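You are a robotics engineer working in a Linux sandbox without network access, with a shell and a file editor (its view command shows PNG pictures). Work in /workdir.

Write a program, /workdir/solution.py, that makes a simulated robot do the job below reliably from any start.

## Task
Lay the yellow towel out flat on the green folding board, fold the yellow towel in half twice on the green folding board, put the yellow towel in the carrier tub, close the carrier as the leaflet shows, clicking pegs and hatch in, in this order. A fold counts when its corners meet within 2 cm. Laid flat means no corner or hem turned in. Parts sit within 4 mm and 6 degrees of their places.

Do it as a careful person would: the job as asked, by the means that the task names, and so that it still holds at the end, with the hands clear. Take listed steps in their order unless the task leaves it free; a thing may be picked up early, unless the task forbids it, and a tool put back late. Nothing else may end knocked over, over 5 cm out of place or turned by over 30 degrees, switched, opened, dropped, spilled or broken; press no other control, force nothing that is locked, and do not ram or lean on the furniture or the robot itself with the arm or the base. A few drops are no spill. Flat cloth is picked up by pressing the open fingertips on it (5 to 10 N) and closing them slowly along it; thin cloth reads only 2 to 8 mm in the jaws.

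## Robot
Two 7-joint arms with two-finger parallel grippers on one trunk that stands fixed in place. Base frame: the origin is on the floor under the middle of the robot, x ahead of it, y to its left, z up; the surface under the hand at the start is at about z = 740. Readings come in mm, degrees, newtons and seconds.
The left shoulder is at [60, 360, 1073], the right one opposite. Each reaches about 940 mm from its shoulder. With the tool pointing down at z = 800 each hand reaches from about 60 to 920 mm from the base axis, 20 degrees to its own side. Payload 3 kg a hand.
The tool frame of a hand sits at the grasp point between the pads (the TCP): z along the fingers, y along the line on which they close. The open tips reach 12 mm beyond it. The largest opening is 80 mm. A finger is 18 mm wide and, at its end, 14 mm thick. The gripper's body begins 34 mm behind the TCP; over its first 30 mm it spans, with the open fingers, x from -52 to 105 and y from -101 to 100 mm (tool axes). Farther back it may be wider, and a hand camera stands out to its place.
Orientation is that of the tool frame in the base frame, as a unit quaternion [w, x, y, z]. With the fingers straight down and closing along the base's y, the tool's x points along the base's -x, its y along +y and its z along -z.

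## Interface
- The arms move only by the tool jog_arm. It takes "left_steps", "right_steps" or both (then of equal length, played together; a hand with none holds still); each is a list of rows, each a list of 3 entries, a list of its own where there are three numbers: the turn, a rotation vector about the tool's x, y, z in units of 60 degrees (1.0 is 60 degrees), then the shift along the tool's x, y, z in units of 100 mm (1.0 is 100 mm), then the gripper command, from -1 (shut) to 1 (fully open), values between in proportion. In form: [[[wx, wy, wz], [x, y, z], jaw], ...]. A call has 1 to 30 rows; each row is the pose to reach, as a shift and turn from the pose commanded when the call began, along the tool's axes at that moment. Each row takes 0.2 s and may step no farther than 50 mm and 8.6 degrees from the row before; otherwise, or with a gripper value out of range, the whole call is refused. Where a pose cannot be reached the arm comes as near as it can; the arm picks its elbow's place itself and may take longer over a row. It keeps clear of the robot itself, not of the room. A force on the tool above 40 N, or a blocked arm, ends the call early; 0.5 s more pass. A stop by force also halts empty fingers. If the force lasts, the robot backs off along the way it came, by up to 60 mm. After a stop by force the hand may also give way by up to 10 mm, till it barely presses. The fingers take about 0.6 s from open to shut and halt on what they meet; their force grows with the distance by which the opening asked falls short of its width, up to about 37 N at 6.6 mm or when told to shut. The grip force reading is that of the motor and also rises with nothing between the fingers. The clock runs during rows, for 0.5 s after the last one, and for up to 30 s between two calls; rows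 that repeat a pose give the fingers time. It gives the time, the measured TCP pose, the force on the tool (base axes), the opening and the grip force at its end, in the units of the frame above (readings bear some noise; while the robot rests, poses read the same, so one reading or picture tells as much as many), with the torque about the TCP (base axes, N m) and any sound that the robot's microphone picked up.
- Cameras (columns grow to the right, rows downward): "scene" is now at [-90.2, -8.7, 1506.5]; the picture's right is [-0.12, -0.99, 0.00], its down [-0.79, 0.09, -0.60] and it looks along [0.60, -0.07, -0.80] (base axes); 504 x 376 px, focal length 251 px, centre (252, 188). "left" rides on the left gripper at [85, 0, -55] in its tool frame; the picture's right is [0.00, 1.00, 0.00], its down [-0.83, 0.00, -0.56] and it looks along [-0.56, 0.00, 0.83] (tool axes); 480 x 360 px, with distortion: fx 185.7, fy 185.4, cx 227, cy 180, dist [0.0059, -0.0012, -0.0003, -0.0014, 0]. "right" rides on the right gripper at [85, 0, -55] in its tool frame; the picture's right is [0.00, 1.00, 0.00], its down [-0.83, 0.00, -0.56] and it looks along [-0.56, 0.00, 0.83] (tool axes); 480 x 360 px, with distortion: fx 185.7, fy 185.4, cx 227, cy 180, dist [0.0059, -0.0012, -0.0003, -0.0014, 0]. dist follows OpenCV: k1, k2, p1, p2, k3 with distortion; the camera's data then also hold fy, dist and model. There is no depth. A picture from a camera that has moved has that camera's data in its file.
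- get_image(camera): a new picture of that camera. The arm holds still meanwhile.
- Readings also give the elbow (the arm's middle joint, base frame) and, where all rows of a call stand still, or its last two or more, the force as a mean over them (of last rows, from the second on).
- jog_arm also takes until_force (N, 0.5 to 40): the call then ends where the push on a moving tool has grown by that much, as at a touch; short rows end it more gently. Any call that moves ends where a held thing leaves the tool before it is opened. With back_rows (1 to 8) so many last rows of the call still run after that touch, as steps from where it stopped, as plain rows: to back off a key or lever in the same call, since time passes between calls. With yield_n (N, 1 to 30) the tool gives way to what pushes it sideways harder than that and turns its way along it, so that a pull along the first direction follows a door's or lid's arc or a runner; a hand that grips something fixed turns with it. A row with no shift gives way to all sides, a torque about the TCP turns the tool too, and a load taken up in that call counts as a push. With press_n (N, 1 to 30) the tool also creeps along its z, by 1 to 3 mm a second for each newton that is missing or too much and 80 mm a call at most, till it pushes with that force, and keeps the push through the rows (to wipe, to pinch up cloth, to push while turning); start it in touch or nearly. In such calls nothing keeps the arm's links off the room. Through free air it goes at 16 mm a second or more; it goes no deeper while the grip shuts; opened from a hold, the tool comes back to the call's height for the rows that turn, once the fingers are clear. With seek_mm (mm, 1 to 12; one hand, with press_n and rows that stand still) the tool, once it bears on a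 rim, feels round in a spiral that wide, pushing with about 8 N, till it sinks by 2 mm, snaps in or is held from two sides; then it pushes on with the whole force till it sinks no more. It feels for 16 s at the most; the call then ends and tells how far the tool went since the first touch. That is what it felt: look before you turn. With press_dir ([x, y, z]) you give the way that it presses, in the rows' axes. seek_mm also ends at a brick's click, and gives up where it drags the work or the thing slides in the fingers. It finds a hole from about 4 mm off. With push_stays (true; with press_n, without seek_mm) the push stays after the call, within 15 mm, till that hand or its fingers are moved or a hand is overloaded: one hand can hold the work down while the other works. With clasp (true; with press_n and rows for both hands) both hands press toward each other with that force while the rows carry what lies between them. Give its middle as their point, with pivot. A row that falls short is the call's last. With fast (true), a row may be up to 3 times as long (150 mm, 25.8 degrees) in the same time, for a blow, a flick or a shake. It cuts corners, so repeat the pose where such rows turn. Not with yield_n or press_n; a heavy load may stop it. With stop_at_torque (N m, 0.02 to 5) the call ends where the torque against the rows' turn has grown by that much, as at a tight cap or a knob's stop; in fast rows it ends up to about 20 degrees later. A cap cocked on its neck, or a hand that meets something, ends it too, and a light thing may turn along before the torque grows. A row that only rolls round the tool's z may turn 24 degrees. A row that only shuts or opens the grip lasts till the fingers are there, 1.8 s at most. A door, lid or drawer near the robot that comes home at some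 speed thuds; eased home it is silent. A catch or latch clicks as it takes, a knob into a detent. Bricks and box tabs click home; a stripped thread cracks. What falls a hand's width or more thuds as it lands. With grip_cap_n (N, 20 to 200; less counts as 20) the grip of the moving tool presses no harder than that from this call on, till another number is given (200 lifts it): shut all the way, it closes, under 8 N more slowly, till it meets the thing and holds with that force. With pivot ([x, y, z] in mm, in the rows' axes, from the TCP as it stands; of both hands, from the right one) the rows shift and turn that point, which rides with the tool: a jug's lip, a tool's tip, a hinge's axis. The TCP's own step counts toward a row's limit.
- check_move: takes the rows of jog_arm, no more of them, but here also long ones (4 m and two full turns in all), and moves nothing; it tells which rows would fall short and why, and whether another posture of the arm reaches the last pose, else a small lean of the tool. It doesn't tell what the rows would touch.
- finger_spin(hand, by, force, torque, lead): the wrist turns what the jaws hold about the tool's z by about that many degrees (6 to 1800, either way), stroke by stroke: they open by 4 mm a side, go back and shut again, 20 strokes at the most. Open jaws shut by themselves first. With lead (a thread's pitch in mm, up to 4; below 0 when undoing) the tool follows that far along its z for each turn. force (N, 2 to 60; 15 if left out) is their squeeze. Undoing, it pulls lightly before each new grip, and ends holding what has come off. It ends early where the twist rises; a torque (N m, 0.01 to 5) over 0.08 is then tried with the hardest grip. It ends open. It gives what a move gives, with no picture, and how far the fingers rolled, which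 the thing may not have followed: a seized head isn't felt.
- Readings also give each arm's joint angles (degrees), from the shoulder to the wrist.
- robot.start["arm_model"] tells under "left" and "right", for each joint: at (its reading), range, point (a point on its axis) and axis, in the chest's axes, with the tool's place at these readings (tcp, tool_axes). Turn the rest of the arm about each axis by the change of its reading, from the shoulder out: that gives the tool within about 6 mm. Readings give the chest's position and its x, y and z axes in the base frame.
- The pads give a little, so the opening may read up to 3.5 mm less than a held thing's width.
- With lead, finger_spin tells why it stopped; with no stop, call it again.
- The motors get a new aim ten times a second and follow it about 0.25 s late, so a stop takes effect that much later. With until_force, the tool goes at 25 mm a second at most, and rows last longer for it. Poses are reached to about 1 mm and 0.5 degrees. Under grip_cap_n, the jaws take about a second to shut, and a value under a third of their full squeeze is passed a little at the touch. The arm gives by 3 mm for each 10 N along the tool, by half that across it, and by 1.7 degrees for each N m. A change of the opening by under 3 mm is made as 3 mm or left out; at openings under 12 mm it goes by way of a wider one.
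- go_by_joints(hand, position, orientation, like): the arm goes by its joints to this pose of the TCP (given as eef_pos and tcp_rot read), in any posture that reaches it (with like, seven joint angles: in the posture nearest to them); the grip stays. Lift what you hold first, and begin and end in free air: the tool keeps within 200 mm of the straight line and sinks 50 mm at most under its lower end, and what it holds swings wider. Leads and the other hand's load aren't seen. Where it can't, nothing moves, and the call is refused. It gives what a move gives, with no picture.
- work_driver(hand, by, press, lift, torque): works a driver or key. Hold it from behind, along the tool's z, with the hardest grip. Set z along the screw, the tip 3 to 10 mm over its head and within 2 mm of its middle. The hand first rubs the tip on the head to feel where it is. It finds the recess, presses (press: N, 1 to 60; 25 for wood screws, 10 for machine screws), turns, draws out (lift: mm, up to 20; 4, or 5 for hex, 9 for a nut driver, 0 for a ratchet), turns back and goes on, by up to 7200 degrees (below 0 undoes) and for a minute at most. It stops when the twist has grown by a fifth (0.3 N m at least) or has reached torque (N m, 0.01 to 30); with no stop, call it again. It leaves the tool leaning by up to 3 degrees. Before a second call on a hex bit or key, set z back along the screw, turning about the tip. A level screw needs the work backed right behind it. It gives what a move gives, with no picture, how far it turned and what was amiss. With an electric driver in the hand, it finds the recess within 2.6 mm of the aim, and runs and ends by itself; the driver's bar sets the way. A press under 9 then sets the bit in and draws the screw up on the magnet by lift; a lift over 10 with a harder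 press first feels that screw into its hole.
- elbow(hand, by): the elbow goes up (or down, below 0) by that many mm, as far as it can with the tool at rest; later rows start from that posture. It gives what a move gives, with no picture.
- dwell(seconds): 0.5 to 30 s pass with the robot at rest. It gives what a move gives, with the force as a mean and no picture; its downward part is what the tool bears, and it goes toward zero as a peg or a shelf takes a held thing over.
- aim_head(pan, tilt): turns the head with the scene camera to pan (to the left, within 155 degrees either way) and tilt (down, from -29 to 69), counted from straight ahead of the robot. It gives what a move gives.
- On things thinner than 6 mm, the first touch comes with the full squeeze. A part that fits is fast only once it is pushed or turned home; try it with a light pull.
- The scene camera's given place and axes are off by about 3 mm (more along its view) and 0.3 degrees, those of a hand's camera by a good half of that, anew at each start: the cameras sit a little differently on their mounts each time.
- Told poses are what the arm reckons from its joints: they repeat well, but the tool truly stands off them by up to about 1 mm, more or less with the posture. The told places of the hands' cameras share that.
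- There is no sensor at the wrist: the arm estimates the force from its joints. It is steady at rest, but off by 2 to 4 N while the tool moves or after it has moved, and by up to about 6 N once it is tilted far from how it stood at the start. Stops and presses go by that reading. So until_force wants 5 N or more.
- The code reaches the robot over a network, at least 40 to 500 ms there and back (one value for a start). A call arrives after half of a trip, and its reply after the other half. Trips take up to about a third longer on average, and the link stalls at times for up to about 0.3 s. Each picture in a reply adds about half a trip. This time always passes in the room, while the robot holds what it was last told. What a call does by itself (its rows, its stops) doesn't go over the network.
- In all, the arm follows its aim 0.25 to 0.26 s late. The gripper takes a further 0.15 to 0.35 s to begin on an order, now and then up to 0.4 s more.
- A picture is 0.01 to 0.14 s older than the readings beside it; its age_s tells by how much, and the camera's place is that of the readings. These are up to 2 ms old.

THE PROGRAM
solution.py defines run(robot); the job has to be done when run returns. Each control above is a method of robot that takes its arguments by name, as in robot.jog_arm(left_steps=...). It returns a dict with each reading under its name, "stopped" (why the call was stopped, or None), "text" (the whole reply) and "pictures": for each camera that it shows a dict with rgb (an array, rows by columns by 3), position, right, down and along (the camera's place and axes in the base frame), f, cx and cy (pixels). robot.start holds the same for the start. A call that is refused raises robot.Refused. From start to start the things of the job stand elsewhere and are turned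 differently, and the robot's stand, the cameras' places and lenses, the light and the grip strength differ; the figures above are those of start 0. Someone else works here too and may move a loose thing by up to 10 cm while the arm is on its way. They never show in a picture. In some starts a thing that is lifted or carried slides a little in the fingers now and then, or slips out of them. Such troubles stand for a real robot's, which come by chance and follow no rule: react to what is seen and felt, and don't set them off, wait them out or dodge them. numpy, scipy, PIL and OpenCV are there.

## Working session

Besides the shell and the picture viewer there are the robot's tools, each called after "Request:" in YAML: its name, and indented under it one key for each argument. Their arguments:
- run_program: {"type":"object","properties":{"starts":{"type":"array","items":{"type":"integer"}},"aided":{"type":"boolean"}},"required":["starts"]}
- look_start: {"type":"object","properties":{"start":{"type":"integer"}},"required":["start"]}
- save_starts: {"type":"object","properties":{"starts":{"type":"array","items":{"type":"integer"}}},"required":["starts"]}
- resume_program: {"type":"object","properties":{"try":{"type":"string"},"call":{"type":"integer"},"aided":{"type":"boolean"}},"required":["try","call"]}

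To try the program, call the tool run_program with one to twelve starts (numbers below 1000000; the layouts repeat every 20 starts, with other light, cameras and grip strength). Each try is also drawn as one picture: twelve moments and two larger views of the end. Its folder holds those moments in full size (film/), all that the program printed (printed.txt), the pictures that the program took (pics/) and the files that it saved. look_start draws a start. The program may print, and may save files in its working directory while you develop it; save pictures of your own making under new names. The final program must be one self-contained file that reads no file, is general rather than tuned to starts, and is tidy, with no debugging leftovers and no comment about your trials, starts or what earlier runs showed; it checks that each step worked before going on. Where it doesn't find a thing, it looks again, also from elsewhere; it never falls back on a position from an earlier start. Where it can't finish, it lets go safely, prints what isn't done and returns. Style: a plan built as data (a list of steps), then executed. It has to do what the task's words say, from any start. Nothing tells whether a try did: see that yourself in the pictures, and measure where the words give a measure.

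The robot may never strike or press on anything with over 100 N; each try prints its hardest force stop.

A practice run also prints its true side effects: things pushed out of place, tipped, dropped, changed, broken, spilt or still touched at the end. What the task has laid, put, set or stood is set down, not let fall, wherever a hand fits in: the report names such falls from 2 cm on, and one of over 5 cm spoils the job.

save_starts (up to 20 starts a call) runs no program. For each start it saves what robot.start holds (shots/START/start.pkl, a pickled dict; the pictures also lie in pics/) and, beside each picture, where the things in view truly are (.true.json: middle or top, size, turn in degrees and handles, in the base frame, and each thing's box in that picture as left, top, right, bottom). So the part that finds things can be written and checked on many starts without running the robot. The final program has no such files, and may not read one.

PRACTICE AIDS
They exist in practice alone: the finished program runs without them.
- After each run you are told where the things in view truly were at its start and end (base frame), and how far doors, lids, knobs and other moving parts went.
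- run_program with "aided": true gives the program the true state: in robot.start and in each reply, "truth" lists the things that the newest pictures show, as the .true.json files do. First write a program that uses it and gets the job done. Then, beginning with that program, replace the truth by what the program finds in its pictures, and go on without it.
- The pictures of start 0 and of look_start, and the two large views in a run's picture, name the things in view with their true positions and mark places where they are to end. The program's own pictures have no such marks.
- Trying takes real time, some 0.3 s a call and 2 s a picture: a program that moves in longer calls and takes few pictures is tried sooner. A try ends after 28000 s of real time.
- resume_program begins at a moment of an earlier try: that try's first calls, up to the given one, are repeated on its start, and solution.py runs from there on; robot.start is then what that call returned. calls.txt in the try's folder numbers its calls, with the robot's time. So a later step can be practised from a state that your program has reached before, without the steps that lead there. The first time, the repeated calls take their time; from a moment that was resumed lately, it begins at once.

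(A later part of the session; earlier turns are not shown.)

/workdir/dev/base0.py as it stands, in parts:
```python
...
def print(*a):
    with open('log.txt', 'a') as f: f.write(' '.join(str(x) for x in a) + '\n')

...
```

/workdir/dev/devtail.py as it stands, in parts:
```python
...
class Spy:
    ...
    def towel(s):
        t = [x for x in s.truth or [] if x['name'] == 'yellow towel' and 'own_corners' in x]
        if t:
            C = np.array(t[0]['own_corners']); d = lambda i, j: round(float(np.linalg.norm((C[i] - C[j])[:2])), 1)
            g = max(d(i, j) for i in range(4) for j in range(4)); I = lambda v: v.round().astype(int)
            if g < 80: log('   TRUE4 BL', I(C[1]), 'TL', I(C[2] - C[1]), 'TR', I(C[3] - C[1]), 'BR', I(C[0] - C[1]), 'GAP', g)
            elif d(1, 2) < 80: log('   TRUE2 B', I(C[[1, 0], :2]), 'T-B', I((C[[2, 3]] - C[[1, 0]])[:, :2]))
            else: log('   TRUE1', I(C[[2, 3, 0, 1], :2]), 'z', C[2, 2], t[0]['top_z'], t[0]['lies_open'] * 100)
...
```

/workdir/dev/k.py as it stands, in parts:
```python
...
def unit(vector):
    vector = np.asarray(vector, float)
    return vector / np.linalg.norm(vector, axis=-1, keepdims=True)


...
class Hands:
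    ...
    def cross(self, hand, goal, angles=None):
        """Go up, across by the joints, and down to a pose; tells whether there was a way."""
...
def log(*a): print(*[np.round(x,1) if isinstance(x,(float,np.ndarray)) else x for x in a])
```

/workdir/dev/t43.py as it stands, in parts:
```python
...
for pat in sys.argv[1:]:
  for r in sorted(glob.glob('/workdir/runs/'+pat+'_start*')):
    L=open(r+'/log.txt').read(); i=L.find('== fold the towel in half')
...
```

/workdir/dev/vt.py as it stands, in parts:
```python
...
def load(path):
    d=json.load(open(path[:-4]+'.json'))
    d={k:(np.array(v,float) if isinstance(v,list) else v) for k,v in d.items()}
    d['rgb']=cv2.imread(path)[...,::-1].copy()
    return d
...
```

Request:
run_program:
  starts: [40,42,45,47,48,49,52,53,55,56,57,58]
  aided: true

```text
start 40: the program ran to its end; ended at 708 s after 322 calls; force stops 1, the hardest at 40 N; side effects: none; picture: runs/037_start40/film.png
truly, at the start (base frame, mm): yellow towel middle [444.0, 5.0, 764.0], its own corners [[580.0, -128.0, 759.0], [565.0, 176.0, 759.0], [404.0, 37.0, 764.0], [322.0, -129.0, 759.0]], 77% lying open; green folding board top [422.0, -27.0, 756.0], turned 90.0 degrees; carrier tub top [448.0, 328.0, 744.0], turned -90.0 degrees; carrier cover middle [465.0, -421.0, 795.0], turned 179.0 degrees; drinking bottle middle [643.0, 28.0, 757.0], turned 43.0 degrees; cover peg middle [653.0, 325.0, 750.0], turned 34.0 degrees; cover peg middle [649.0, 112.0, 750.0], turned 96.0 degrees; feeding hatch middle [657.0, -285.0, 776.0], turned 102.0 degrees; peg block middle [635.0, 213.0, 751.0], turned -90.0 degrees; carrier tub middle [448.0, 328.0, 771.0], turned -90.0 degrees; bottle block middle [650.0,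 -253.0, 757.0], turned -78.0 degrees; leaflet middle [813.0, 35.0, 873.0], turned -90.0 degrees; green folding board middle [422.0, -27.0, 748.0], turned -90.0 degrees
truly, at the end (base frame, mm): yellow towel middle [418.0, 235.0, 771.0], its own corners [[292.0, 137.0, 760.0], [477.0, 365.0, 747.0], [484.0, 377.0, 747.0], [280.0, 169.0, 766.0]], 34% lying open; green folding board top [422.0, -27.0, 756.0], turned 90.0 degrees; carrier tub top [448.0, 315.0, 744.0], turned -90.0 degrees; carrier cover middle [474.0, -421.0, 795.0], turned 180.0 degrees; drinking bottle middle [643.0, 28.0, 757.0], turned 43.0 degrees; cover peg middle [653.0, 325.0, 750.0], turned 34.0 degrees; cover peg middle [649.0, 112.0, 750.0], turned 96.0 degrees; feeding hatch middle [657.0, -285.0, 776.0], turned 102.0 degrees
truly, parts that move: door lever turns from 0 (shut) to 40 (open) degrees: -0 at the start, -0 to -0 on the way, -0 at the end
Could not put the towel in the tub: the towel is not in the jaws.
Could not see that the towel lies in the tub: the towel does not lie in the tub.
Could not put the towel in the tub: there is no room to work at [410. 267. 818.].
Could not put the towel in the tub: there is no room to work at [335. 232. 818.].
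Could not put the towel in the tub: there is no room to work at [413. 266. 818.].
Could not set the cover on the tub: the cover does not go in.
Could not set the cover on the tub: the cover does not go in.
Could not set the cover on the tub: the cover does not go in.
Could not set the cover on the tub: the cover does not go in.
6 steps left

start 42: the program ran to its end; ended at 685 s after 328 calls; force stops 1, the hardest at 40 N; side effects: none; picture: runs/037_start42/film.png
truly, at the start (base frame, mm): yellow towel middle [579.0, 70.0, 764.0], its own corners [[714.0, -64.0, 759.0], [702.0, 240.0, 759.0], [539.0, 103.0, 764.0], [456.0, -63.0, 759.0]], 78% lying open; green folding board top [588.0, 98.0, 756.0], turned 90.0 degrees; carrier tub top [598.0, 428.0, 744.0], turned -90.0 degrees; carrier cover middle [598.0, -237.0, 795.0], turned -90.0 degrees; drinking bottle middle [780.0, 149.0, 757.0], turned 172.0 degrees; cover peg middle [837.0, 356.0, 750.0], turned -93.0 degrees; cover peg middle [813.0, 236.0, 750.0], turned -111.0 degrees; feeding hatch middle [791.0, -150.0, 776.0], turned 93.0 degrees; carrier tub middle [598.0, 428.0, 771.0], turned -90.0 degrees; green folding board middle [588.0, 98.0, 748.0], turned -90.0 degrees; bottle block middle [790.0, -117.0, 757.0], turned -87.0 degrees; peg block middle [785.0, 313.0, 751.0], turned -90.0 degrees
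truly, at the end (base frame, mm): yellow towel middle [574.0, 347.0, 774.0], its own corners [[451.0, 242.0, 761.0], [659.0, 472.0, 749.0], [668.0, 488.0, 747.0], [440.0, 274.0, 762.0]], 35% lying open; green folding board top [588.0, 98.0, 756.0], turned 90.0 degrees; carrier tub top [598.0, 424.0, 744.0], turned -90.0 degrees; carrier cover middle [569.0, -279.0, 795.0], turned -88.0 degrees; drinking bottle middle [780.0, 149.0, 757.0], turned 172.0 degrees; feeding hatch middle [791.0, -150.0, 776.0], turned 93.0 degrees
Could not see that the towel lies in the tub: the towel does not lie in the tub.
Could not put the towel in the tub: there is no room to work at [564. 392. 818.].
Could not put the towel in the tub: there is no room to work at [563. 391. 818.].
Could not put the towel in the tub: there is no room to work at [564. 392. 818.].
Could not put the towel in the tub: there is no room to work at [564. 392. 818.].
Could not set the cover on the tub: the cover does not go in.
Could not set the cover on the tub: the cover does not go in.
Could not set the cover on the tub: the cover does not go in.
Could not set the cover on the tub: the cover does not go in.
6 steps left

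start 45: the program ran to its end; ended at 652 s after 334 calls; force stops 0; side effects: none; picture: runs/037_start45/film.png
truly, at the start (base frame, mm): yellow towel middle [594.0, 105.0, 764.0], its own corners [[730.0, -28.0, 759.0], [715.0, 277.0, 759.0], [554.0, 137.0, 764.0], [472.0, -29.0, 759.0]], 77% lying open; green folding board top [588.0, 98.0, 756.0], turned 90.0 degrees; carrier tub top [598.0, 428.0, 744.0], turned -90.0 degrees; carrier cover middle [615.0, -294.0, 795.0], turned 4.0 degrees; drinking bottle middle [777.0, 82.0, 757.0], turned -165.0 degrees; cover peg middle [819.0, 425.0, 750.0], turned -57.0 degrees; cover peg middle [803.0, -1.0, 750.0], turned -20.0 degrees; feeding hatch middle [790.0, -156.0, 776.0], turned 92.0 degrees; carrier tub middle [598.0, 428.0, 771.0], turned -90.0 degrees; bottle block middle [789.0, -123.0, 757.0], turned -88.0 degrees; peg block middle [785.0, 313.0, 751.0], turned -90.0 degrees; green folding board middle [588.0, 98.0, 748.0], turned -90.0 degrees
truly, at the end (base frame, mm): yellow towel middle [580.0, 417.0, 763.0], its own corners [[475.0, 489.0, 761.0], [671.0, 473.0, 759.0], [672.0, 488.0, 770.0], [679.0, 476.0, 784.0]], 25% lying open; green folding board top [588.0, 98.0, 756.0], turned 90.0 degrees; carrier cover middle [597.0, 428.0, 848.0], turned -89.0 degrees; drinking bottle middle [777.0, 82.0, 757.0], turned -165.0 degrees; cover peg middle [803.0, -1.0, 750.0], turned -20.0 degrees; feeding hatch middle [790.0, -156.0, 776.0], turned 92.0 degrees
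Could not see that the towel lies in the tub: the towel does not lie in the tub.
Could not put the towel in the tub: there is no room to work at [487. 395. 818.].
Could not put the towel in the tub: there is no room to work at [489. 411. 818.].
Could not put the towel in the tub: there is no room to work at [489. 406. 818.].
Could not put the towel in the tub: there is no room to work at [488. 406. 818.].
Could not set the cover on the tub: the right hand was stopped in row 7 (right hand): the held thing left the tool; the commanded pose is now the measured one.
Could not click the far peg in: there is no way to take the peg far to its place.
Could not click the far peg in: there is no way to take the peg far to its place.
Could not click the far peg in: there is no way to take the peg far to its place.
Could not click the far peg in: there is no way to take the peg far to its place.
4 steps left

start 47: the program ran to its end; ended at 729 s after 347 calls; force stops 0; side effects: none; picture: runs/037_start47/film.png
truly, at the start (base frame, mm): yellow towel middle [544.0, 105.0, 764.0], its own corners [[680.0, -28.0, 759.0], [665.0, 276.0, 759.0], [504.0, 137.0, 764.0], [422.0, -29.0, 759.0]], 77% lying open; green folding board top [526.0, 98.0, 756.0], turned 89.0 degrees; carrier tub top [548.0, 428.0, 744.0], turned -90.0 degrees; carrier cover middle [616.0, -346.0, 795.0], turned -83.0 degrees; drinking bottle middle [783.0, 76.0, 757.0], turned -34.0 degrees; cover peg middle [781.0, 198.0, 750.0], turned -135.0 degrees; cover peg middle [772.0, 418.0, 750.0], turned 138.0 degrees; feeding hatch middle [764.0, -99.0, 776.0], turned 103.0 degrees; carrier tub middle [548.0, 428.0, 771.0], turned -90.0 degrees; green folding board middle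 [526.0, 98.0, 748.0], turned -91.0 degrees; peg block middle [735.0, 313.0, 751.0], turned -90.0 degrees
truly, at the end (base frame, mm): yellow towel middle [525.0, 421.0, 761.0], its own corners [[424.0, 507.0, 751.0], [626.0, 456.0, 753.0], [627.0, 481.0, 761.0], [633.0, 473.0, 783.0]], 27% lying open; green folding board top [526.0, 98.0, 756.0], turned 89.0 degrees; carrier cover middle [545.0, 429.0, 848.0], turned -90.0 degrees; drinking bottle middle [783.0, 76.0, 757.0], turned -34.0 degrees; cover peg middle [400.0, 428.0, 802.0], turned -145.0 degrees; feeding hatch middle [766.0, -100.0, 776.0], turned 103.0 degrees
truly, parts that move: door lever turns from 0 (shut) to 40 (open) degrees: -0 at the start, -0 to -0 on the way, -0 at the end
Could not click the hatch in: the left hand was stopped in row 6 (left hand): the force on the tool changed by as much as was asked; the commanded pose now lies on the row's line, as far along as the tool got.
Could not click the hatch in: the hatch has moved.
Could not click the hatch in: the left hand was stopped in row 5 (left hand): the force on the tool changed by as much as was asked; the commanded pose now lies on the row's line, as far along as the tool got.
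Could not click the hatch in: the left hand was stopped in row 6 (left hand): the force on the tool changed by as much as was asked; the commanded pose now lies on the row's line, as far along as the tool got.
3 steps left

start 48: the program ran to its end; ended at 593 s after 313 calls; force stops 1, the hardest at 40 N; side effects: none; picture: runs/037_start48/film.png
truly, at the start (base frame, mm): yellow towel middle [435.0, 110.0, 764.0], its own corners [[575.0, -18.0, 759.0], [550.0, 286.0, 759.0], [394.0, 141.0, 764.0], [317.0, -28.0, 759.0]], 77% lying open; green folding board top [438.0, 98.0, 756.0], turned 90.0 degrees; carrier tub top [448.0, 428.0, 744.0], turned -90.0 degrees; carrier cover middle [437.0, -243.0, 795.0], turned -91.0 degrees; drinking bottle middle [635.0, -87.0, 790.0], turned -90.0 degrees; cover peg middle [702.0, 370.0, 750.0], turned -170.0 degrees; cover peg middle [649.0, 187.0, 750.0], turned -170.0 degrees; feeding hatch middle [635.0, -158.0, 776.0], turned 90.0 degrees; carrier tub middle [448.0, 428.0, 771.0], turned -90.0 degrees; bottle block middle [635.0, -125.0, 757.0], turned -90.0 degrees; peg block middle [635.0, 313.0, 751.0], turned -90.0 degrees; leaflet middle [802.0, 29.0, 873.0], turned -95.0 degrees; green folding board middle [438.0, 98.0, 748.0], turned -90.0 degrees
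truly, at the end (base frame, mm): yellow towel middle [503.0, 431.0, 764.0], its own corners [[586.0, 486.0, 771.0], [567.0, 486.0, 747.0], [590.0, 490.0, 754.0], [600.0, 485.0, 765.0]], 23% lying open; green folding board top [438.0, 98.0, 756.0], turned 90.0 degrees; carrier cover middle [511.0, 445.0, 848.0], turned -97.0 degrees; drinking bottle middle [635.0, -87.0, 790.0], turned -90.0 degrees; cover peg middle [702.0, 370.0, 750.0], turned -170.0 degrees; feeding hatch middle [635.0, -158.0, 776.0], turned 90.0 degrees
Could not click the near peg in: the peg near does not click in.
Could not click the near peg in: the left hand finds no way to [297. 426. 883.].
Could not click the far peg in: the left hand was at the end of its reach.
Could not click the far peg in: the left hand was stopped in row 2 (left hand): the force on the tool changed by as much as was asked; the commanded pose now lies on the row's line, as far along as the tool got.
Could not click the far peg in: the left hand was stopped in row 2 (left hand): the force on the tool changed by as much as was asked; the commanded pose now lies on the row's line, as far along as the tool got.
Could not click the far peg in: the left hand was stopped in row 1 (left hand): the force on the tool changed by as much as was asked; the commanded pose now lies on the row's line, as far along as the tool got.
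4 steps left

start 49: the program ran to its end; ended at 906 s after 419 calls; force stops 2, the hardest at 52 N; side effects: none; picture: runs/037_start49/film.png
truly, at the start (base frame, mm): yellow towel middle [433.0, -56.0, 764.0], its own corners [[570.0, -188.0, 759.0], [553.0, 117.0, 759.0], [393.0, -24.0, 764.0], [312.0, -191.0, 759.0]], 77% lying open; green folding board top [434.0, -47.0, 756.0], turned 89.0 degrees; carrier tub top [448.0, 278.0, 744.0], turned -90.0 degrees; carrier cover middle [445.0, -463.0, 795.0], turned -88.0 degrees; drinking bottle middle [634.0, -127.0, 757.0], turned 137.0 degrees; cover peg middle [639.0, -17.0, 750.0], turned 143.0 degrees; cover peg middle [668.0, 57.0, 750.0], turned -6.0 degrees; feeding hatch middle [638.0, -294.0, 776.0], turned 92.0 degrees; bottle block middle [637.0, -261.0, 757.0], turned -88.0 degrees; peg block middle [635.0, 163.0, 751.0], turned -90.0 degrees; carrier tub middle [448.0, 278.0, 771.0], turned -90.0 degrees; leaflet middle [819.0, -79.0, 873.0], turned -90.0 degrees; green folding board middle [434.0, -47.0, 748.0], turned -91.0 degrees
truly, at the end (base frame, mm): yellow towel middle [427.0, 270.0, 762.0], its own corners [[324.0, 317.0, 792.0], [527.0, 316.0, 747.0], [536.0, 321.0, 761.0], [545.0, 313.0, 780.0]], 27% lying open; green folding board top [434.0, -47.0, 756.0], turned 89.0 degrees; carrier tub top [445.0, 276.0, 744.0], turned -92.0 degrees; carrier cover middle [445.0, 275.0, 848.0], turned -92.0 degrees; drinking bottle middle [531.0, 273.0, 882.0], turned -107.0 degrees; cover peg middle [299.0, 280.0, 802.0], turned -103.0 degrees; feeding hatch middle [366.0, 278.0, 873.0], turned -169.0 degrees
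truly, parts that move: door lever turns from 0 (shut) to 40 (open) degrees: -0 at the start, -0 to -0 on the way, -0 at the end
Could not see that the towel lies in the tub: the towel does not lie in the tub.
Could not put the towel in the tub: there is no room to work at [324. 255. 818.].
Could not put the towel in the tub: there is no room to work at [326. 254. 818.].
Could not put the towel in the tub: there is no room to work at [325. 255. 818.].
Could not put the towel in the tub: there is no room to work at [325. 255. 818.].
Could not set the cover on the tub: the cover does not go in.
0 steps left

start 52: the program ran to its end; ended at 883 s after 404 calls; force stops 0; side effects: none; picture: runs/037_start52/film.png
truly, at the start (base frame, mm): yellow towel middle [594.0, 55.0, 764.0], its own corners [[730.0, -78.0, 759.0], [715.0, 226.0, 759.0], [554.0, 87.0, 764.0], [472.0, -79.0, 759.0]], 77% lying open; green folding board top [569.0, 47.0, 756.0], turned 90.0 degrees; carrier tub top [598.0, 378.0, 744.0], turned -90.0 degrees; carrier cover middle [594.0, -311.0, 795.0], turned -88.0 degrees; drinking bottle middle [766.0, 85.0, 757.0], turned -18.0 degrees; cover peg middle [833.0, 81.0, 750.0], turned 85.0 degrees; cover peg middle [849.0, 354.0, 750.0], turned 71.0 degrees; feeding hatch middle [807.0, -169.0, 776.0], turned 90.0 degrees; carrier tub middle [598.0, 378.0, 771.0], turned -90.0 degrees; peg block middle [785.0, 263.0, 751.0], turned -90.0 degrees; green folding board middle [569.0, 47.0, 748.0], turned -90.0 degrees; bottle block middle [807.0, -136.0, 757.0], turned -90.0 degrees
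truly, at the end (base frame, mm): yellow towel middle [593.0, 364.0, 759.0], its own corners [[669.0, 410.0, 779.0], [673.0, 426.0, 747.0], [680.0, 431.0, 752.0], [690.0, 413.0, 767.0]], 26% lying open; green folding board top [569.0, 47.0, 756.0], turned 90.0 degrees; carrier cover middle [594.0, 376.0, 848.0], turned -91.0 degrees; drinking bottle middle [766.0, 85.0, 757.0], turned -18.0 degrees; feeding hatch middle [514.0, 377.0, 873.0], turned 131.0 degrees
Could not click the far peg in: the peg far has moved.
Could not click the far peg in: the peg far has moved.
Could not click the hatch in: the hatch does not go in.
Could not stand the bottle in the cover: the left hand was stopped in row 6 (left hand): the force on the tool changed by as much as was asked; the commanded pose now lies on the row's line, as far along as the tool got.
Could not stand the bottle in the cover: the left hand was stopped in row 6 (left hand): the force on the tool changed by as much as was asked; the commanded pose now lies on the row's line, as far along as the tool got.
Could not stand the bottle in the cover: the left hand was stopped in row 6 (left hand): the force on the tool changed by as much as was asked; the commanded pose now lies on the row's line, as far along as the tool got.
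Could not stand the bottle in the cover: the left hand was stopped in row 6 (left hand): the force on the tool changed by as much as was asked; the commanded pose now lies on the row's line, as far along as the tool got.
2 steps left

start 53: the program ran to its end; ended at 799 s after 316 calls; force stops 1, the hardest at 40 N; side effects: none; picture: runs/037_start53/film.png
truly, at the start (base frame, mm): yellow towel middle [437.0, -14.0, 764.0], its own corners [[574.0, -146.0, 759.0], [557.0, 158.0, 759.0], [397.0, 18.0, 764.0], [316.0, -149.0, 759.0]], 78% lying open; green folding board top [433.0, 7.0, 756.0], turned 89.0 degrees; carrier tub top [448.0, 328.0, 744.0], turned -90.0 degrees; carrier cover middle [435.0, -385.0, 795.0], turned 175.0 degrees; drinking bottle middle [640.0, -365.0, 757.0], turned -96.0 degrees; cover peg middle [665.0, 61.0, 750.0], turned -74.0 degrees; cover peg middle [638.0, -62.0, 750.0], turned -62.0 degrees; feeding hatch middle [647.0, -241.0, 776.0], turned 94.0 degrees; bottle block middle [644.0, -208.0, 757.0], turned -86.0 degrees; peg block middle [635.0, 213.0, 751.0], turned -90.0 degrees; carrier tub middle [448.0, 328.0, 771.0], turned -90.0 degrees; green folding board middle [433.0, 7.0, 748.0], turned -91.0 degrees; leaflet middle [813.0, -38.0, 873.0], turned -86.0 degrees
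truly, at the end (base frame, mm): yellow towel middle [412.0, 245.0, 774.0], its own corners [[447.0, 249.0, 800.0], [419.0, 137.0, 759.0], [388.0, 162.0, 759.0], [432.0, 424.0, 747.0]], 38% lying open; green folding board top [433.0, 7.0, 756.0], turned 89.0 degrees; carrier tub top [448.0, 332.0, 744.0], turned -90.0 degrees; carrier cover middle [438.0, -385.0, 795.0], turned 175.0 degrees; drinking bottle middle [640.0, -365.0, 757.0], turned -96.0 degrees; feeding hatch middle [647.0, -241.0, 776.0], turned 94.0 degrees
truly, parts that move: door lever turns from 0 (shut) to 40 (open) degrees: -0 at the start, -0 to -0 on the way, -0 at the end
Could not put the towel in the tub: the towel is not in the jaws.
Could not see that the towel lies in the tub: the towel does not lie in the tub.
Could not put the towel in the tub: there is no room to work at [337. 236. 818.].
Could not put the towel in the tub: there is no room to work at [332. 235. 818.].
Could not put the towel in the tub: there is no room to work at [332. 235. 818.].
Could not set the cover on the tub: the cover does not go in.
Could not set the cover on the tub: the cover does not go in.
Could not set the cover on the tub: the cover does not go in.
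Could not set the cover on the tub: the cover does not go in.
6 steps left

start 55: the program ran to its end; ended at 812 s after 393 calls; force stops 1, the hardest at 40 N; side effects: none; picture: runs/037_start55/film.png
truly, at the start (base frame, mm): yellow towel middle [435.0, -76.0, 764.0], its own corners [[565.0, -215.0, 759.0], [562.0, 90.0, 759.0], [396.0, -42.0, 764.0], [307.0, -206.0, 759.0]], 76% lying open; green folding board top [438.0, -102.0, 756.0], turned 90.0 degrees; carrier tub top [448.0, 228.0, 744.0], turned -90.0 degrees; carrier cover middle [430.0, -466.0, 795.0], turned -90.0 degrees; drinking bottle middle [630.0, -101.0, 757.0], turned 175.0 degrees; cover peg middle [641.0, 229.0, 750.0], turned -73.0 degrees; cover peg middle [636.0, -13.0, 750.0], turned -28.0 degrees; feeding hatch middle [635.0, -350.0, 776.0], turned 90.0 degrees; bottle block middle [635.0, -317.0, 757.0], turned -90.0 degrees; peg block middle [635.0, 113.0, 751.0], turned -90.0 degrees; carrier tub middle [448.0, 228.0, 771.0], turned -90.0 degrees; leaflet middle [799.0, -202.0, 873.0], turned -85.0 degrees; green folding board middle [438.0, -102.0, 748.0], turned -90.0 degrees
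truly, at the end (base frame, mm): yellow towel middle [415.0, 226.0, 762.0], its own corners [[346.0, 148.0, 814.0], [521.0, 279.0, 750.0], [521.0, 286.0, 754.0], [514.0, 278.0, 777.0]], 26% lying open; green folding board top [438.0, -102.0, 756.0], turned 90.0 degrees; carrier cover middle [442.0, 227.0, 848.0], turned -92.0 degrees; drinking bottle middle [527.0, 224.0, 882.0], turned -99.0 degrees; cover peg middle [297.0, 231.0, 802.0], turned 98.0 degrees; cover peg middle [588.0, 223.0, 802.0], turned 54.0 degrees; feeding hatch middle [362.0, 229.0, 873.0], turned -169.0 degrees
truly, parts that move: door lever turns from 0 (shut) to 40 (open) degrees: -0 at the start, -0 to -0 on the way, -0 at the end
Could not see that the towel lies in the tub: the towel does not lie in the tub.
Could not put the towel in the tub: the towel is not to be seen on the board.
Could not put the towel in the tub: the towel is not to be seen on the board.
Could not put the towel in the tub: the towel is not to be seen on the board.
Could not put the towel in the tub: the towel is not to be seen on the board.
Could not click the far peg in: the peg far has moved.
Could not click the hatch in: the hatch has moved.
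0 steps left

start 56: the program ran to its end; ended at 1199 s after 537 calls; force stops 0; side effects: none; picture: runs/037_start56/film.png
truly, at the start (base frame, mm): yellow towel middle [499.0, -77.0, 764.0], its own corners [[635.0, -210.0, 759.0], [620.0, 95.0, 759.0], [459.0, -45.0, 764.0], [378.0, -211.0, 759.0]], 78% lying open; green folding board top [482.0, -107.0, 756.0], turned 89.0 degrees; carrier tub top [498.0, 228.0, 744.0], turned -90.0 degrees; carrier cover middle [493.0, -453.0, 795.0], turned -91.0 degrees; drinking bottle middle [734.0, -164.0, 757.0], turned -4.0 degrees; cover peg middle [710.0, -73.0, 750.0], turned 44.0 degrees; cover peg middle [692.0, 22.0, 750.0], turned -47.0 degrees; feeding hatch middle [685.0, -350.0, 776.0], turned 90.0 degrees; carrier tub middle [498.0, 228.0, 771.0], turned -90.0 degrees; green folding board middle [482.0, -107.0, 748.0], turned -91.0 degrees; peg block middle [685.0, 113.0, 751.0], turned -90.0 degrees; bottle block middle [685.0, -317.0, 757.0], turned -90.0 degrees; leaflet middle [849.0, -30.0, 873.0], turned -90.0 degrees
truly, at the end (base frame, mm): yellow towel middle [490.0, 226.0, 765.0], its own corners [[564.0, 288.0, 773.0], [555.0, 279.0, 747.0], [568.0, 294.0, 748.0], [578.0, 293.0, 763.0]], 22% lying open; green folding board top [483.0, -107.0, 756.0], turned 89.0 degrees; carrier cover middle [493.0, 232.0, 848.0], turned -94.0 degrees; drinking bottle middle [578.0, 227.0, 882.0], turned 150.0 degrees; cover peg middle [348.0, 242.0, 802.0], turned -127.0 degrees; feeding hatch middle [413.0, 238.0, 873.0], turned 178.0 degrees
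truly, parts that move: door lever turns from 0 (shut) to 40 (open) degrees: -0 at the start, -0 to -0 on the way, -0 at the end
Could not set the cover on the tub: the cover is not in the jaws as it should be.
Could not click the hatch in: the hatch has moved.
Could not stand the bottle in the cover: the bottle is not in its place.
Could not stand the bottle in the cover: the bottle does not go in.
Could not stand the bottle in the cover: not to be seen: cover.
Could not stand the bottle in the cover: not to be seen: cover.
2 steps left

start 57: the program ran to its end; ended at 935 s after 430 calls; force stops 0; side effects: none; picture: runs/037_start57/film.png
truly, at the start (base frame, mm): yellow towel middle [432.0, -8.0, 764.0], its own corners [[563.0, -146.0, 759.0], [558.0, 159.0, 759.0], [392.0, 25.0, 764.0], [305.0, -138.0, 759.0]], 77% lying open; green folding board top [419.0, 1.0, 756.0], turned 91.0 degrees; carrier tub top [448.0, 328.0, 744.0], turned -90.0 degrees; carrier cover middle [430.0, -334.0, 795.0], turned -91.0 degrees; drinking bottle middle [728.0, -260.0, 757.0], turned 53.0 degrees; cover peg middle [619.0, -55.0, 750.0], turned 20.0 degrees; cover peg middle [628.0, 2.0, 750.0], turned -57.0 degrees; feeding hatch middle [635.0, -250.0, 776.0], turned 90.0 degrees; carrier tub middle [448.0, 328.0, 771.0], turned -90.0 degrees; peg block middle [635.0, 213.0, 751.0], turned -90.0 degrees; bottle block middle [635.0, -217.0, 757.0], turned -90.0 degrees; green folding board middle [419.0, 1.0, 748.0], turned -89.0 degrees; leaflet middle [818.0, 33.0, 873.0], turned -88.0 degrees
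truly, at the end (base frame, mm): yellow towel middle [445.0, 313.0, 761.0], its own corners [[485.0, 389.0, 775.0], [523.0, 361.0, 747.0], [519.0, 387.0, 759.0], [534.0, 381.0, 783.0]], 26% lying open; green folding board top [419.0, 1.0, 756.0], turned 91.0 degrees; carrier cover middle [448.0, 330.0, 848.0], turned -90.0 degrees; drinking bottle middle [533.0, 331.0, 882.0], turned 121.0 degrees; cover peg middle [303.0, 329.0, 802.0], turned -169.0 degrees; cover peg middle [595.0, 329.0, 802.0], turned 13.0 degrees; feeding hatch middle [368.0, 330.0, 873.0], turned -158.0 degrees
truly, parts that move: door lever turns from 0 (shut) to 40 (open) degrees: -0 at the start, -0 to -0 on the way, -0 at the end
Could not click the far peg in: the left hand finds no way to [635.   6. 844.].
Could not click the far peg in: the left hand finds no way to [635.   6. 844.].
Could not stand the bottle in the cover: the right hand was stopped (right hand): the held thing left the tool; the commanded pose is now the measured one.
0 steps left

start 58: the program ran to its end; ended at 788 s after 373 calls; force stops 1, the hardest at 47 N; side effects: none; picture: runs/037_start58/film.png
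truly, at the start (base frame, mm): yellow towel middle [490.0, 47.0, 764.0], its own corners [[628.0, -84.0, 759.0], [608.0, 221.0, 759.0], [449.0, 79.0, 764.0], [371.0, -89.0, 759.0]], 77% lying open; green folding board top [478.0, 46.0, 756.0], turned 91.0 degrees; carrier tub top [498.0, 378.0, 744.0], turned -90.0 degrees; carrier cover middle [498.0, -287.0, 795.0], turned -90.0 degrees; drinking bottle middle [687.0, 53.0, 757.0], turned -3.0 degrees; cover peg middle [670.0, 173.0, 750.0], turned -178.0 degrees; cover peg middle [743.0, 284.0, 750.0], turned -67.0 degrees; feeding hatch middle [721.0, -207.0, 776.0], turned 56.0 degrees; carrier tub middle [498.0, 378.0, 771.0], turned -90.0 degrees; bottle block middle [739.0, -180.0, 757.0], turned -124.0 degrees; peg block middle [685.0, 263.0, 751.0], turned -90.0 degrees; green folding board middle [478.0, 46.0, 748.0], turned -89.0 degrees; leaflet middle [874.0, 134.0, 873.0], turned -89.0 degrees
truly, at the end (base frame, mm): yellow towel middle [505.0, 366.0, 761.0], its own corners [[568.0, 430.0, 772.0], [583.0, 416.0, 747.0], [595.0, 423.0, 751.0], [593.0, 431.0, 769.0]], 26% lying open; green folding board top [478.0, 46.0, 756.0], turned 91.0 degrees; carrier cover middle [498.0, 378.0, 848.0], turned -90.0 degrees; drinking bottle middle [583.0, 378.0, 882.0], turned -54.0 degrees; feeding hatch middle [418.0, 379.0, 873.0], turned 109.0 degrees
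truly, parts that move: door lever turns from 0 (shut) to 40 (open) degrees: -0 at the start, -0 to -0 on the way, -0 at the end
Could not click the hatch in: the hatch has moved.
Could not click the hatch in: the hatch has moved.
0 steps left
```

```bash
cd /workdir/runs; for r in 037_start*; do echo "-- $r $(grep TRUE1 $r/log.txt | sed 's/.*z/z/' | tr '\n' '|')"; sed -n '/== bring the corners of the first/,/== see that/p' $r/log.txt | grep "TRUE2\|TRUE4\|AIM\|TOP\|LAND\|STOW\|press_n': 5" | uniq | sed 's/  */ /g; s/^STOW.*/STOW/; s/^#.*F/F/; s/ J .*//; s/^TOP.*miss/miss/' | cut -c1-100| tr '\n' '|'; echo; grep -B2 "^STOW" $r/log.txt | cut -c1-90; done
```

```text
-- 037_start40 z 764.0 794.0 77.0|z 766.0 792.0 88.0|z 763.0 792.0 88.0|z 763.0 783.0 95.0|z 762.0 772.0 98.0|z 762.0 766.0 98.0|z 762.0 764.0 98.0|
 TRUE2 B [[417,169],[417,-188]] T-B [[-12,3],[-2,8]]| TRUE2 B [[415,147],[432,-192]] T-B [[-17,-5],[-8,5]]|AIM 7.9 [400.3,141.9] -7.0 [411.4,135.]| TRUE4 BL [415,146,759] TL [-17,-5,8] TR [-9,4,14] BR [-10,-12,19] GAP 17.7|miss [4.5,1.8,0.]| TRUE4 BL [415,146,759] TL [-16,-4,8] TR [-6,5,13] BR [-8,-10,18] GAP 16.5|miss [0.3,-0.4,0.]| TRUE4 BL [415,146,759] TL [-16,-4,8] TR [-6,5,13] BR [-8,-10,18] GAP 16.5|F [-1,1,4] op 79.4 g 0|LAND 0 0.3|STOW| TRUE4 BL [412,145,759] TL [-11,0,6] TR [-3,9,13] BR [-6,-7,18] GAP 16.3|F [0,1,6] op 80.0 g 0|LAND 0 0.4|STOW| TRUE2 B [[373,280],[301,113]] T-B [[7,7],[-14,16]]|
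#164 t352 jog l [421.8,132.2,768.3] F [0,0,2] op 65.7 g 0 J [75,27,-33,145,52,19,-54]  
    | stopped in row 4 (left hand): the force on the tool passed its limit at 40 N (the re
STOW [-0.5,0.9,0.] 192.7 [365.9,271.4,956.7] [517.5,373.4,777.] left [0.,0.,-100.]
--
LAND 0 0.4
#179 t387 jog l [421.4,134.8,768.4] F [-3,2,6] op 7.8 g 25 J [75,27,-33,145,52,18,-55]  
STOW [-0.5,0.9,0.] 194.5 [364.7,271.9,958.5] [518.9,373.3,777.] left [0.,0.,-100.]
-- 037_start42 z 764.0 794.0 78.0|z 762.0 793.0 88.0|z 760.0 793.0 88.0|z 760.0 783.0 97.0|z 759.0 767.0 99.0|z 759.0 767.0 99.0|
 TRUE2 B [[523,291],[527,-66]] T-B [[-12,6],[-9,11]]| TRUE2 B [[523,291],[527,-64]] T-B [[-11,12],[-12,14]]| TRUE2 B [[514,241],[541,-97]] T-B [[-14,2],[-18,4]]|AIM 43.7 [502.3,243.9] -7.0 [513.3,237.2]| TRUE4 BL [514,239,759] TL [-14,2,5] TR [-6,5,17] BR [-2,-1,21] GAP 14.1|miss [-2.4,-1.7,0.]| TRUE4 BL [514,239,759] TL [-14,2,5] TR [-6,5,17] BR [-2,-1,21] GAP 14.1|F [-4,-2,4] op 79.6 g 0|LAND 0 2.5|F [-3,0,5] op 79.6 g 0|LAND 4 0.6|STOW| TRUE2 B [[525,374],[466,196]] T-B [[3,8],[-16,13]]|
#183 t370 jog l [518.,228.5,768.7] F [-1,-1,0] op 31.0 g 0 J [16,25,0,140,1,15,-31]  
    | stopped in row 14 (left hand): the force on the tool passed its limit at 40 N (the r
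STOW [-0.6,0.8,0.] 193.5 [518.1,367.4,957.5] [664.9,477.5,777.] left [0.,0.,-100.]
-- 037_start45 z 764.0 794.0 77.0|z 774.0 792.0 88.0|z 769.0 792.0 88.0|z 769.0 783.0 94.0|z 769.0 769.0 96.0|z 769.0 769.0 98.0|
 TRUE2 B [[525,292],[523,-64]] T-B [[-5,7],[-5,11]]| TRUE2 B [[518,247],[535,-100]] T-B [[-10,-2],[-15,16]]|AIM 37.7 [507.6,247.] -7.0 [518.6,240.1]| TRUE4 BL [518,246,759] TL [-12,0,11] TR [-3,4,14] BR [-3,-5,19] GAP 12.0|miss [0.9,-1.2,0.]| TRUE4 BL [518,246,759] TL [-12,0,11] TR [-3,4,14] BR [-3,-5,19] GAP 12.0|F [-1,-3,7] op 79.8 g 0|LAND 0 3.0|F [0,2,5] op 79.8 g 0|LAND 4 2.8|F [0,-1,5] op 79.8 g 0|LAND 8 0.6|STOW| TRUE2 B [[520,371],[450,408]] T-B [[5,7],[73,-34]]|
LAND 8 0.6
#143 t299 jog l [520.5,236.8,768.6] F [-1,0,4] op 7.4 g 22 J [16,25,0,140,1,15,-34]  
STOW [-0.6,0.8,0.] 193.8 [516.2,366.7,957.8] [663.,477.2,777.] left [0.,0.,-100.]
-- 037_start47 z 764.0 794.0 77.0|z 773.0 792.0 88.0|z 769.0 792.0 88.0|z 769.0 783.0 94.0|z 768.0 768.0 97.0|z 768.0 768.0 98.0|
 TRUE2 B [[463,295],[457,-62]] T-B [[-6,3],[-2,9]]| TRUE2 B [[459,241],[472,-100]] T-B [[-12,-5],[-1,-2]]|AIM 42.6 [446.2,239.] -7.0 [457.1,231.7]| TRUE4 BL [458,238,759] TL [-12,-3,12] TR [-2,8,18] BR [-4,-7,21] GAP 15.1|miss [1.7,-0.8,0.]| TRUE4 BL [458,238,759] TL [-12,-3,12] TR [-2,8,18] BR [-4,-7,21] GAP 15.1|F [-1,0,2] op 79.9 g 0|LAND 0 -0.5|STOW| TRUE2 B [[463,374],[383,414]] T-B [[5,9],[93,-43]]|
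LAND 0 -0.5
#142 t318 jog l [468.4,230.8,767.6] F [-2,-1,1] op 6.3 g 32 J [20,21,-1,149,2,10,-35]  
STOW [-0.4,0.9,0.] 194.0 [464.2,376.7,958.] [620.1,474.4,777.] left [0.,0.,-100.]
-- 037_start48 z 764.0 794.0 77.0|z 779.0 792.0 86.0|z 771.0 792.0 86.0|z 771.0 783.0 93.0|z 772.0 772.0 96.0|z 772.0 772.0 97.0|
 TRUE2 B [[430,289],[431,-67]] T-B [[-5,3],[-2,9]]| TRUE2 B [[422,243],[446,-103]] T-B [[-13,-8],[-12,18]]|AIM 35.4 [408.8,237.6] -7.0 [419.8,230.8]| TRUE4 BL [422,241,759] TL [-14,-4,10] TR [-8,4,15] BR [-10,-9,20] GAP 14.6|miss [7.9,-3.5,0.]| TRUE4 BL [422,241,759] TL [-11,-5,12] TR [-3,3,16] BR [-6,-10,21] GAP 13.3|miss [1.4,-0.6,0.]| TRUE4 BL [422,241,759] TL [-11,-5,12] TR [-3,3,16] BR [-6,-10,21] GAP 13.3|F [1,0,4] op 80.0 g 0|LAND 0 0.0|STOW| TRUE4 BL [371,377,1002] TL [5,8,16] TR [4,1,33] BR [-7,-1,42] GAP 15.0|
LAND 0 0.0
#173 t351 jog l [431.,226.4,768.1] F [2,1,2] op 7.5 g 23 J [56,22,-26,151,49,13,-65]  
STOW [-0.5,0.9,0.] 189.7 [364.5,370.1,953.7] [512.4,472.,777.] left [0.,0.,-100.]
-- 037_start49 z 764.0 794.0 77.0|z 777.0 792.0 87.0|z 772.0 792.0 87.0|z 772.0 782.0 94.0|z 771.0 771.0 96.0|z 770.0 770.0 97.0|z 770.0 770.0 98.0|
 TRUE2 B [[431,148],[427,-209]] T-B [[-5,4],[-4,8]]| TRUE2 B [[426,90],[441,-248]] T-B [[-11,-3],[-5,-3]]|AIM 47.8 [414.,89.] -7.0 [424.9,81.7]| TRUE4 BL [425,90,759] TL [-11,-2,12] TR [-4,9,19] BR [-1,-6,21] GAP 15.3|miss [0.9,-3.9,0.]| TRUE4 BL [425,90,759] TL [-11,-2,12] TR [-4,9,19] BR [-1,-6,21] GAP 15.3|F [-2,-2,6] op 79.8 g 0|LAND 0 -0.7|STOW| TRUE4 BL [366,230,1005] TL [4,6,12] TR [5,4,32] BR [-38,-3,12] GAP 43.6|
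LAND 0 -0.7
#161 t364 jog r [434.2,82.8,768.9] F [0,-1,4] op 6.1 g 20 J [21,39,26,119,-14,25,-76]  
STOW [-0.5,0.9,0.] 195.6 [362.7,226.3,959.6] [520.2,324.4,777.] right [-11.2,13.3,-98.5]
-- 037_start52 z 764.0 794.0 77.0|z 760.0 794.0 86.0|z 760.0 794.0 86.0|z 760.0 783.0 97.0|z 759.0 764.0 98.0|
 TRUE2 B [[503,244],[502,-112]] T-B [[-10,7],[-3,8]]| TRUE2 B [[493,196],[515,-147]] T-B [[-13,-2],[-11,19]]|AIM 38.8 [480.5,195.5] -7.0 [491.5,188.8]| TRUE4 BL [493,194,759] TL [-14,0,4] TR [-13,5,11] BR [-12,-7,18] GAP 14.0|miss [8.6,1.6,0.]| TRUE4 BL [494,195,759] TL [-13,-1,5] TR [-12,5,11] BR [-6,-5,19] GAP 13.0|miss [0.1,-1.6,0.]| TRUE4 BL [494,195,759] TL [-13,-1,5] TR [-12,5,11] BR [-6,-5,19] GAP 13.0|F [-2,0,6] op 80.0 g 0|LAND 0 0.3|STOW| TRUE4 BL [521,324,1009] TL [3,6,10] TR [-2,-10,40] BR [-26,-22,39] GAP 40.3|
LAND 0 0.3
#145 t319 jog l [497.3,181.8,768.3] F [-2,0,4] op 7.5 g 23 J [23,25,-1,141,1,15,-25]  
STOW [-0.6,0.8,0.] 194.3 [514.8,318.5,958.3] [665.2,425.,777.] left [0.,0.,-100.]
-- 037_start53 z 764.0 794.0 78.0|z 771.0 792.0 86.0|z 768.0 792.0 87.0|z 768.0 783.0 95.0|z 768.0 768.0 98.0|z 768.0 768.0 99.0|
 TRUE2 B [[428,200],[427,-157]] T-B [[-7,5],[-8,10]]| TRUE2 B [[418,140],[443,-200]] T-B [[-11,-3],[-9,0]]|AIM 46.6 [407.7,139.] -7.0 [418.7,132.2]| TRUE4 BL [418,139,759] TL [-12,-2,11] TR [-6,6,17] BR [-4,-9,20] GAP 15.1|miss [2.5,2.5,0.]| TRUE4 BL [418,139,759] TL [-12,-2,11] TR [-6,6,17] BR [-4,-9,20] GAP 15.1|F [-2,1,6] op 79.8 g 0|LAND 0 0.1|STOW| TRUE4 BL [421,137,759] TL [-10,5,7] TR [-6,13,15] BR [-7,-3,20] GAP 16.0|F [-2,1,5] op 79.5 g 0|LAND 0 0.2|STOW| TRUE2 B [[420,137],[422,230]] T-B [[-22,6],[-65,34]]|
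LAND 0 0.1
#146 t377 jog l [426.8,129.1,768.1] F [0,0,3] op 5.6 g 34 J [74,28,-33,144,51,19,-52]  
STOW [-0.5,0.9,0.] 194.6 [365.9,273.1,958.6] [520.5,373.9,777.] left [0.,0.,-100.]
--
#163 t408 jog l [429.8,133.,768.3] F [-1,-2,1] op 62.4 g 1 J [73,28,-33,144,50,19,-55]  
    | stopped in row 5 (left hand): the force on the tool passed its limit at 40 N (the re
STOW [-0.5,0.9,0.] 196.4 [363.9,272.3,960.4] [520.5,373.4,777.] left [0.,0.,-100.]
-- 037_start55 z 764.0 794.0 76.0|z 760.0 793.0 86.0|z 760.0 793.0 87.0|z 760.0 781.0 97.0|z 759.0 764.0 99.0|
 TRUE2 B [[438,95],[429,-261]] T-B [[-5,7],[-3,10]]| TRUE2 B [[429,45],[441,-300]] T-B [[-11,-3],[-13,18]]|AIM 40.8 [419.4,44.] -7.0 [430.2,36.9]| TRUE4 BL [428,43,759] TL [-11,-3,6] TR [0,4,12] BR [-1,-8,18] GAP 13.0|miss [0.9,2.4,0.]| TRUE4 BL [428,43,759] TL [-11,-3,6] TR [0,4,12] BR [-1,-8,18] GAP 13.0|F [-2,0,6] op 79.9 g 0|LAND 0 5.4|F [0,0,4] op 79.9 g 0|LAND 4 4.0|F [-2,1,6] op 79.9 g 0|LAND 8 1.0|STOW| TRUE2 B [[375,175],[253,149]] T-B [[1,4],[119,20]]|
#130 t282 jog r [433.8,31.7,769.] F [-2,0,0] op 47.5 g 0 J [41,31,5,127,-7,22,-79]  
    | stopped in row 9 (right hand): the force on the tool passed its limit at 40 N (the r
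STOW [-0.5,0.8,0.] 190.7 [367.2,168.,954.7] [512.,276.2,777.] right [0.,0.,-100.]
-- 037_start56 z 764.0 794.0 78.0|z 765.0 792.0 88.0|z 763.0 792.0 88.0|z 764.0 781.0 96.0|z 762.0 766.0 98.0|z 762.0 765.0 98.0|
 TRUE2 B [[449,87],[444,-269]] T-B [[-7,9],[-3,10]]| TRUE2 B [[441,40],[458,-301]] T-B [[-13,-1],[-15,18]]|AIM 37.2 [428.1,39.7] -7.0 [439.,32.9]| TRUE4 BL [441,39,759] TL [-14,-1,7] TR [-8,6,11] BR [-8,-5,18] GAP 14.0|miss [4.7,-1.8,0.]| TRUE4 BL [441,39,759] TL [-13,-1,7] TR [-7,6,12] BR [-7,-8,18] GAP 14.0|miss [1.7,0.4,0.]| TRUE4 BL [441,39,759] TL [-13,-1,7] TR [-7,6,12] BR [-7,-8,18] GAP 14.0|F [-1,2,4] op 80.0 g 0|LAND 0 0.5|STOW| TRUE4 BL [424,182,1004] TL [8,10,14] TR [9,3,30] BR [-8,-9,41] GAP 24.8|
LAND 0 0.5
#175 t365 jog l [448.2,27.5,768.7] F [-1,1,2] op 7.6 g 26 J [42,28,-1,133,2,19,-9]  
STOW [-0.5,0.9,0.] 191.3 [419.3,177.3,955.3] [569.1,279.4,777.] left [0.,0.,-100.]
-- 037_start57 z 764.0 794.0 77.0|z 764.0 794.0 76.0|z 778.0 792.0 87.0|z 771.0 792.0 87.0|z 771.0 783.0 93.0|z 771.0 771.0 95.0|z 771.0 771.0 96.0|
 TRUE2 B [[427,200],[401,-155]] T-B [[-13,5],[-3,10]]| TRUE2 B [[417,145],[417,-197]] T-B [[-17,-5],[-15,14]]|AIM 45.5 [400.5,143.6] -7.0 [411.1,136.2]| TRUE4 BL [416,144,759] TL [-18,-3,9] TR [-12,5,14] BR [-16,-10,18] GAP 18.9|miss [8.2,0.5,0.]| TRUE4 BL [417,144,759] TL [-17,-3,9] TR [-11,5,14] BR [-12,-9,19] GAP 17.3|miss [1.7,-0.1,0.]| TRUE4 BL [417,144,759] TL [-17,-3,9] TR [-11,5,14] BR [-12,-9,19] GAP 17.3|F [-2,-1,4] op 79.9 g 0|LAND 0 0.3|STOW| TRUE4 BL [369,275,1006] TL [7,10,4] TR [9,9,27] BR [-38,1,30] GAP 47.7|
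LAND 0 0.3
#201 t451 jog l [418.4,131.4,768.3] F [-1,0,5] op 7.6 g 22 J [76,27,-34,145,52,19,-56]  
STOW [-0.5,0.9,0.] 191.2 [367.5,275.3,955.2] [518.3,375.7,777.] left [0.,0.,-100.]
-- 037_start58 z 764.0 794.0 77.0|z 762.0 794.0 88.0|z 761.0 794.0 88.0|z 761.0 786.0 96.0|z 760.0 764.0 99.0|z 760.0 764.0 100.0|
 TRUE2 B [[441,239],[457,-118]] T-B [[-7,9],[-7,12]]| TRUE2 B [[437,190],[474,-150]] T-B [[-11,0],[-17,16]]|AIM 37.2 [426.9,191.6] -7.0 [438.2,185.3]| TRUE4 BL [437,189,759] TL [-11,0,6] TR [-5,9,11] BR [-2,-2,18] GAP 11.4|miss [1.4,-2.,0.]| TRUE4 BL [437,189,759] TL [-11,0,6] TR [-5,9,11] BR [-2,-2,18] GAP 11.4|F [-1,4,4] op 79.9 g 0|LAND 0 0.5|STOW| TRUE4 BL [424,328,1002] TL [6,7,13] TR [-16,-4,43] BR [-28,-13,41] GAP 39.4|
LAND 0 0.5
#161 t354 jog l [447.9,180.1,768.5] F [0,3,2] op 9.2 g 33 J [57,24,-24,146,41,15,-52]  
STOW [-0.5,0.8,0.] 193.2 [416.9,321.9,957.2] [567.5,426.1,777.] left [0.,0.,-100.]
```

```bash
cd /workdir/dev; cat > t44.py <<'E'
import sys,glob,re,pickle; from k import *; from t15 import shots,tr
rows=[]
for pat in sys.argv[1:]:
  for r in sorted(glob.glob('/workdir/runs/'+pat+'_start*')):
    L=open(r+'/log.txt').read().split('\n')
    for i,l in enumerate(L):
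        if not l.startswith('FLAP') or r.endswith('036_start52'): continue
        p,q=[np.array(eval(x)) for x in l.split()[1:3]]; out=unit(q-p); side=np.cross(Z,out)
        n0=[int(x[1:].split()[0]) for x in L[:i] if 'picture' in x][-1]; j=[k for k in range(i,len(L)) if 'picture' in L[k]][0]; n1=int(L[j][1:].split()[0])
        C0,C1=[np.array(tr(pickle.load(open(f'{r}/shot{n:03d}.pkl','rb')),'yellow towel','own_corners')['own_corners'])[2] for n in (n0,n1)]
        pr=[x for x in L[i:j] if 'press_n' in x]; P=np.array(eval(pr[0].split()[4])); P2=np.array(eval(pr[-1].split()[4])); op=float(pr[-1].split()[8])
        rel=np.array(eval([x for x in L[i:j] if x.startswith('#')][[x for x in L[i:j] if x.startswith('#')].index(pr[-1])+1].split()[4]))
        rows.append((C1[2],r[-11:],pr[0].split()[3],round((P-C0)@out,1),round((P-C0)@side,1),P[2],P2[2],op,round((C1-rel)@out),round((C1-q)@out),round((C1-q)@side)))
print('z run hand along across zpress zshut opening corner-release corner-proper')
for r in sorted(rows,key=lambda r:r[3]): print(*r)
E
python3 t44.py 034 036 037
```

```text
z run hand along across zpress zshut opening corner-release corner-proper
765.0 036_start42 r 11.1 -0.8 774.4 774.5 2.9 18 -3 -1
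761.0 034_start46 r 11.3 4.7 773.5 773.9 4.2 19 -3 -6
766.0 037_start40 r 11.7 -1.1 774.2 774.3 2.5 18 -4 -3
765.0 034_start50 r 11.8 -0.3 775.3 774.3 2.9 18 -3 -3
760.0 037_start52 r 11.9 6.2 775.0 774.8 4.0 16 -5 -7
761.0 034_start42 r 12.1 1.1 775.1 774.4 4.8 21 0 -3
759.0 036_start44 r 12.5 2.2 773.9 774.7 4.4 21 -1 -4
765.0 036_start54 r 12.5 -0.6 775.4 775.1 2.5 19 -3 -2
760.0 037_start55 r 12.8 2.4 775.0 775.3 4.7 19 -1 -4
778.0 037_start57 r 13.3 9.0 774.4 774.3 3.5 17 -3 -5
762.0 037_start58 r 13.4 -0.6 773.7 774.1 2.9 21 -1 -3
763.0 034_start40 r 13.6 3.2 774.7 774.3 3.7 21 0 -2
759.0 036_start53 r 13.7 0.4 774.9 774.9 4.2 22 1 1
762.0 037_start42 r 13.7 2.7 774.8 774.3 2.9 24 3 -3
761.0 036_start45 r 13.8 1.6 775.1 774.9 3.0 20 -2 -4
764.0 036_start43 r 14.0 4.8 775.0 774.2 2.6 16 -5 -6
762.0 036_start40 r 14.1 2.1 774.6 774.4 2.5 23 2 -3
771.0 034_start51 r 14.2 1.3 775.6 774.8 4.1 17 -5 -4
772.0 034_start45 r 14.5 2.0 775.3 774.6 3.2 14 -7 -5
773.0 037_start47 r 14.6 1.1 774.0 774.1 3.0 19 -3 -1
772.0 034_start49 r 14.8 3.3 774.0 773.5 3.2 19 -3 -3
772.0 034_start64 r 14.8 2.8 775.0 774.4 4.5 19 -2 -3
765.0 037_start56 r 14.9 -0.2 774.6 774.2 3.6 23 2 0
770.0 036_start41 r 15.1 2.3 773.9 774.4 3.2 19 -3 -3
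771.0 037_start53 r 15.2 3.6 774.7 774.8 4.3 20 -1 -3
772.0 034_start41 r 15.4 3.6 774.3 773.8 3.2 18 -3 -3
772.0 034_start43 r 15.4 2.5 775.3 774.7 3.2 23 2 -3
774.0 037_start45 r 15.5 2.8 775.1 775.0 3.0 18 -3 0
772.0 034_start47 r 15.6 2.9 774.9 773.6 3.3 17 -3 -3
777.0 037_start49 r 16.3 1.9 774.0 774.1 3.5 16 -5 -2
779.0 034_start48 r 17.0 7.3 774.5 774.2 3.6 12 -10 -1
779.0 037_start48 r 17.6 7.5 774.1 774.0 3.1 15 -6 -1
764.0 037_start57 r 19.9 3.4 775.2 774.1 1.6 -151 -171 -6
```

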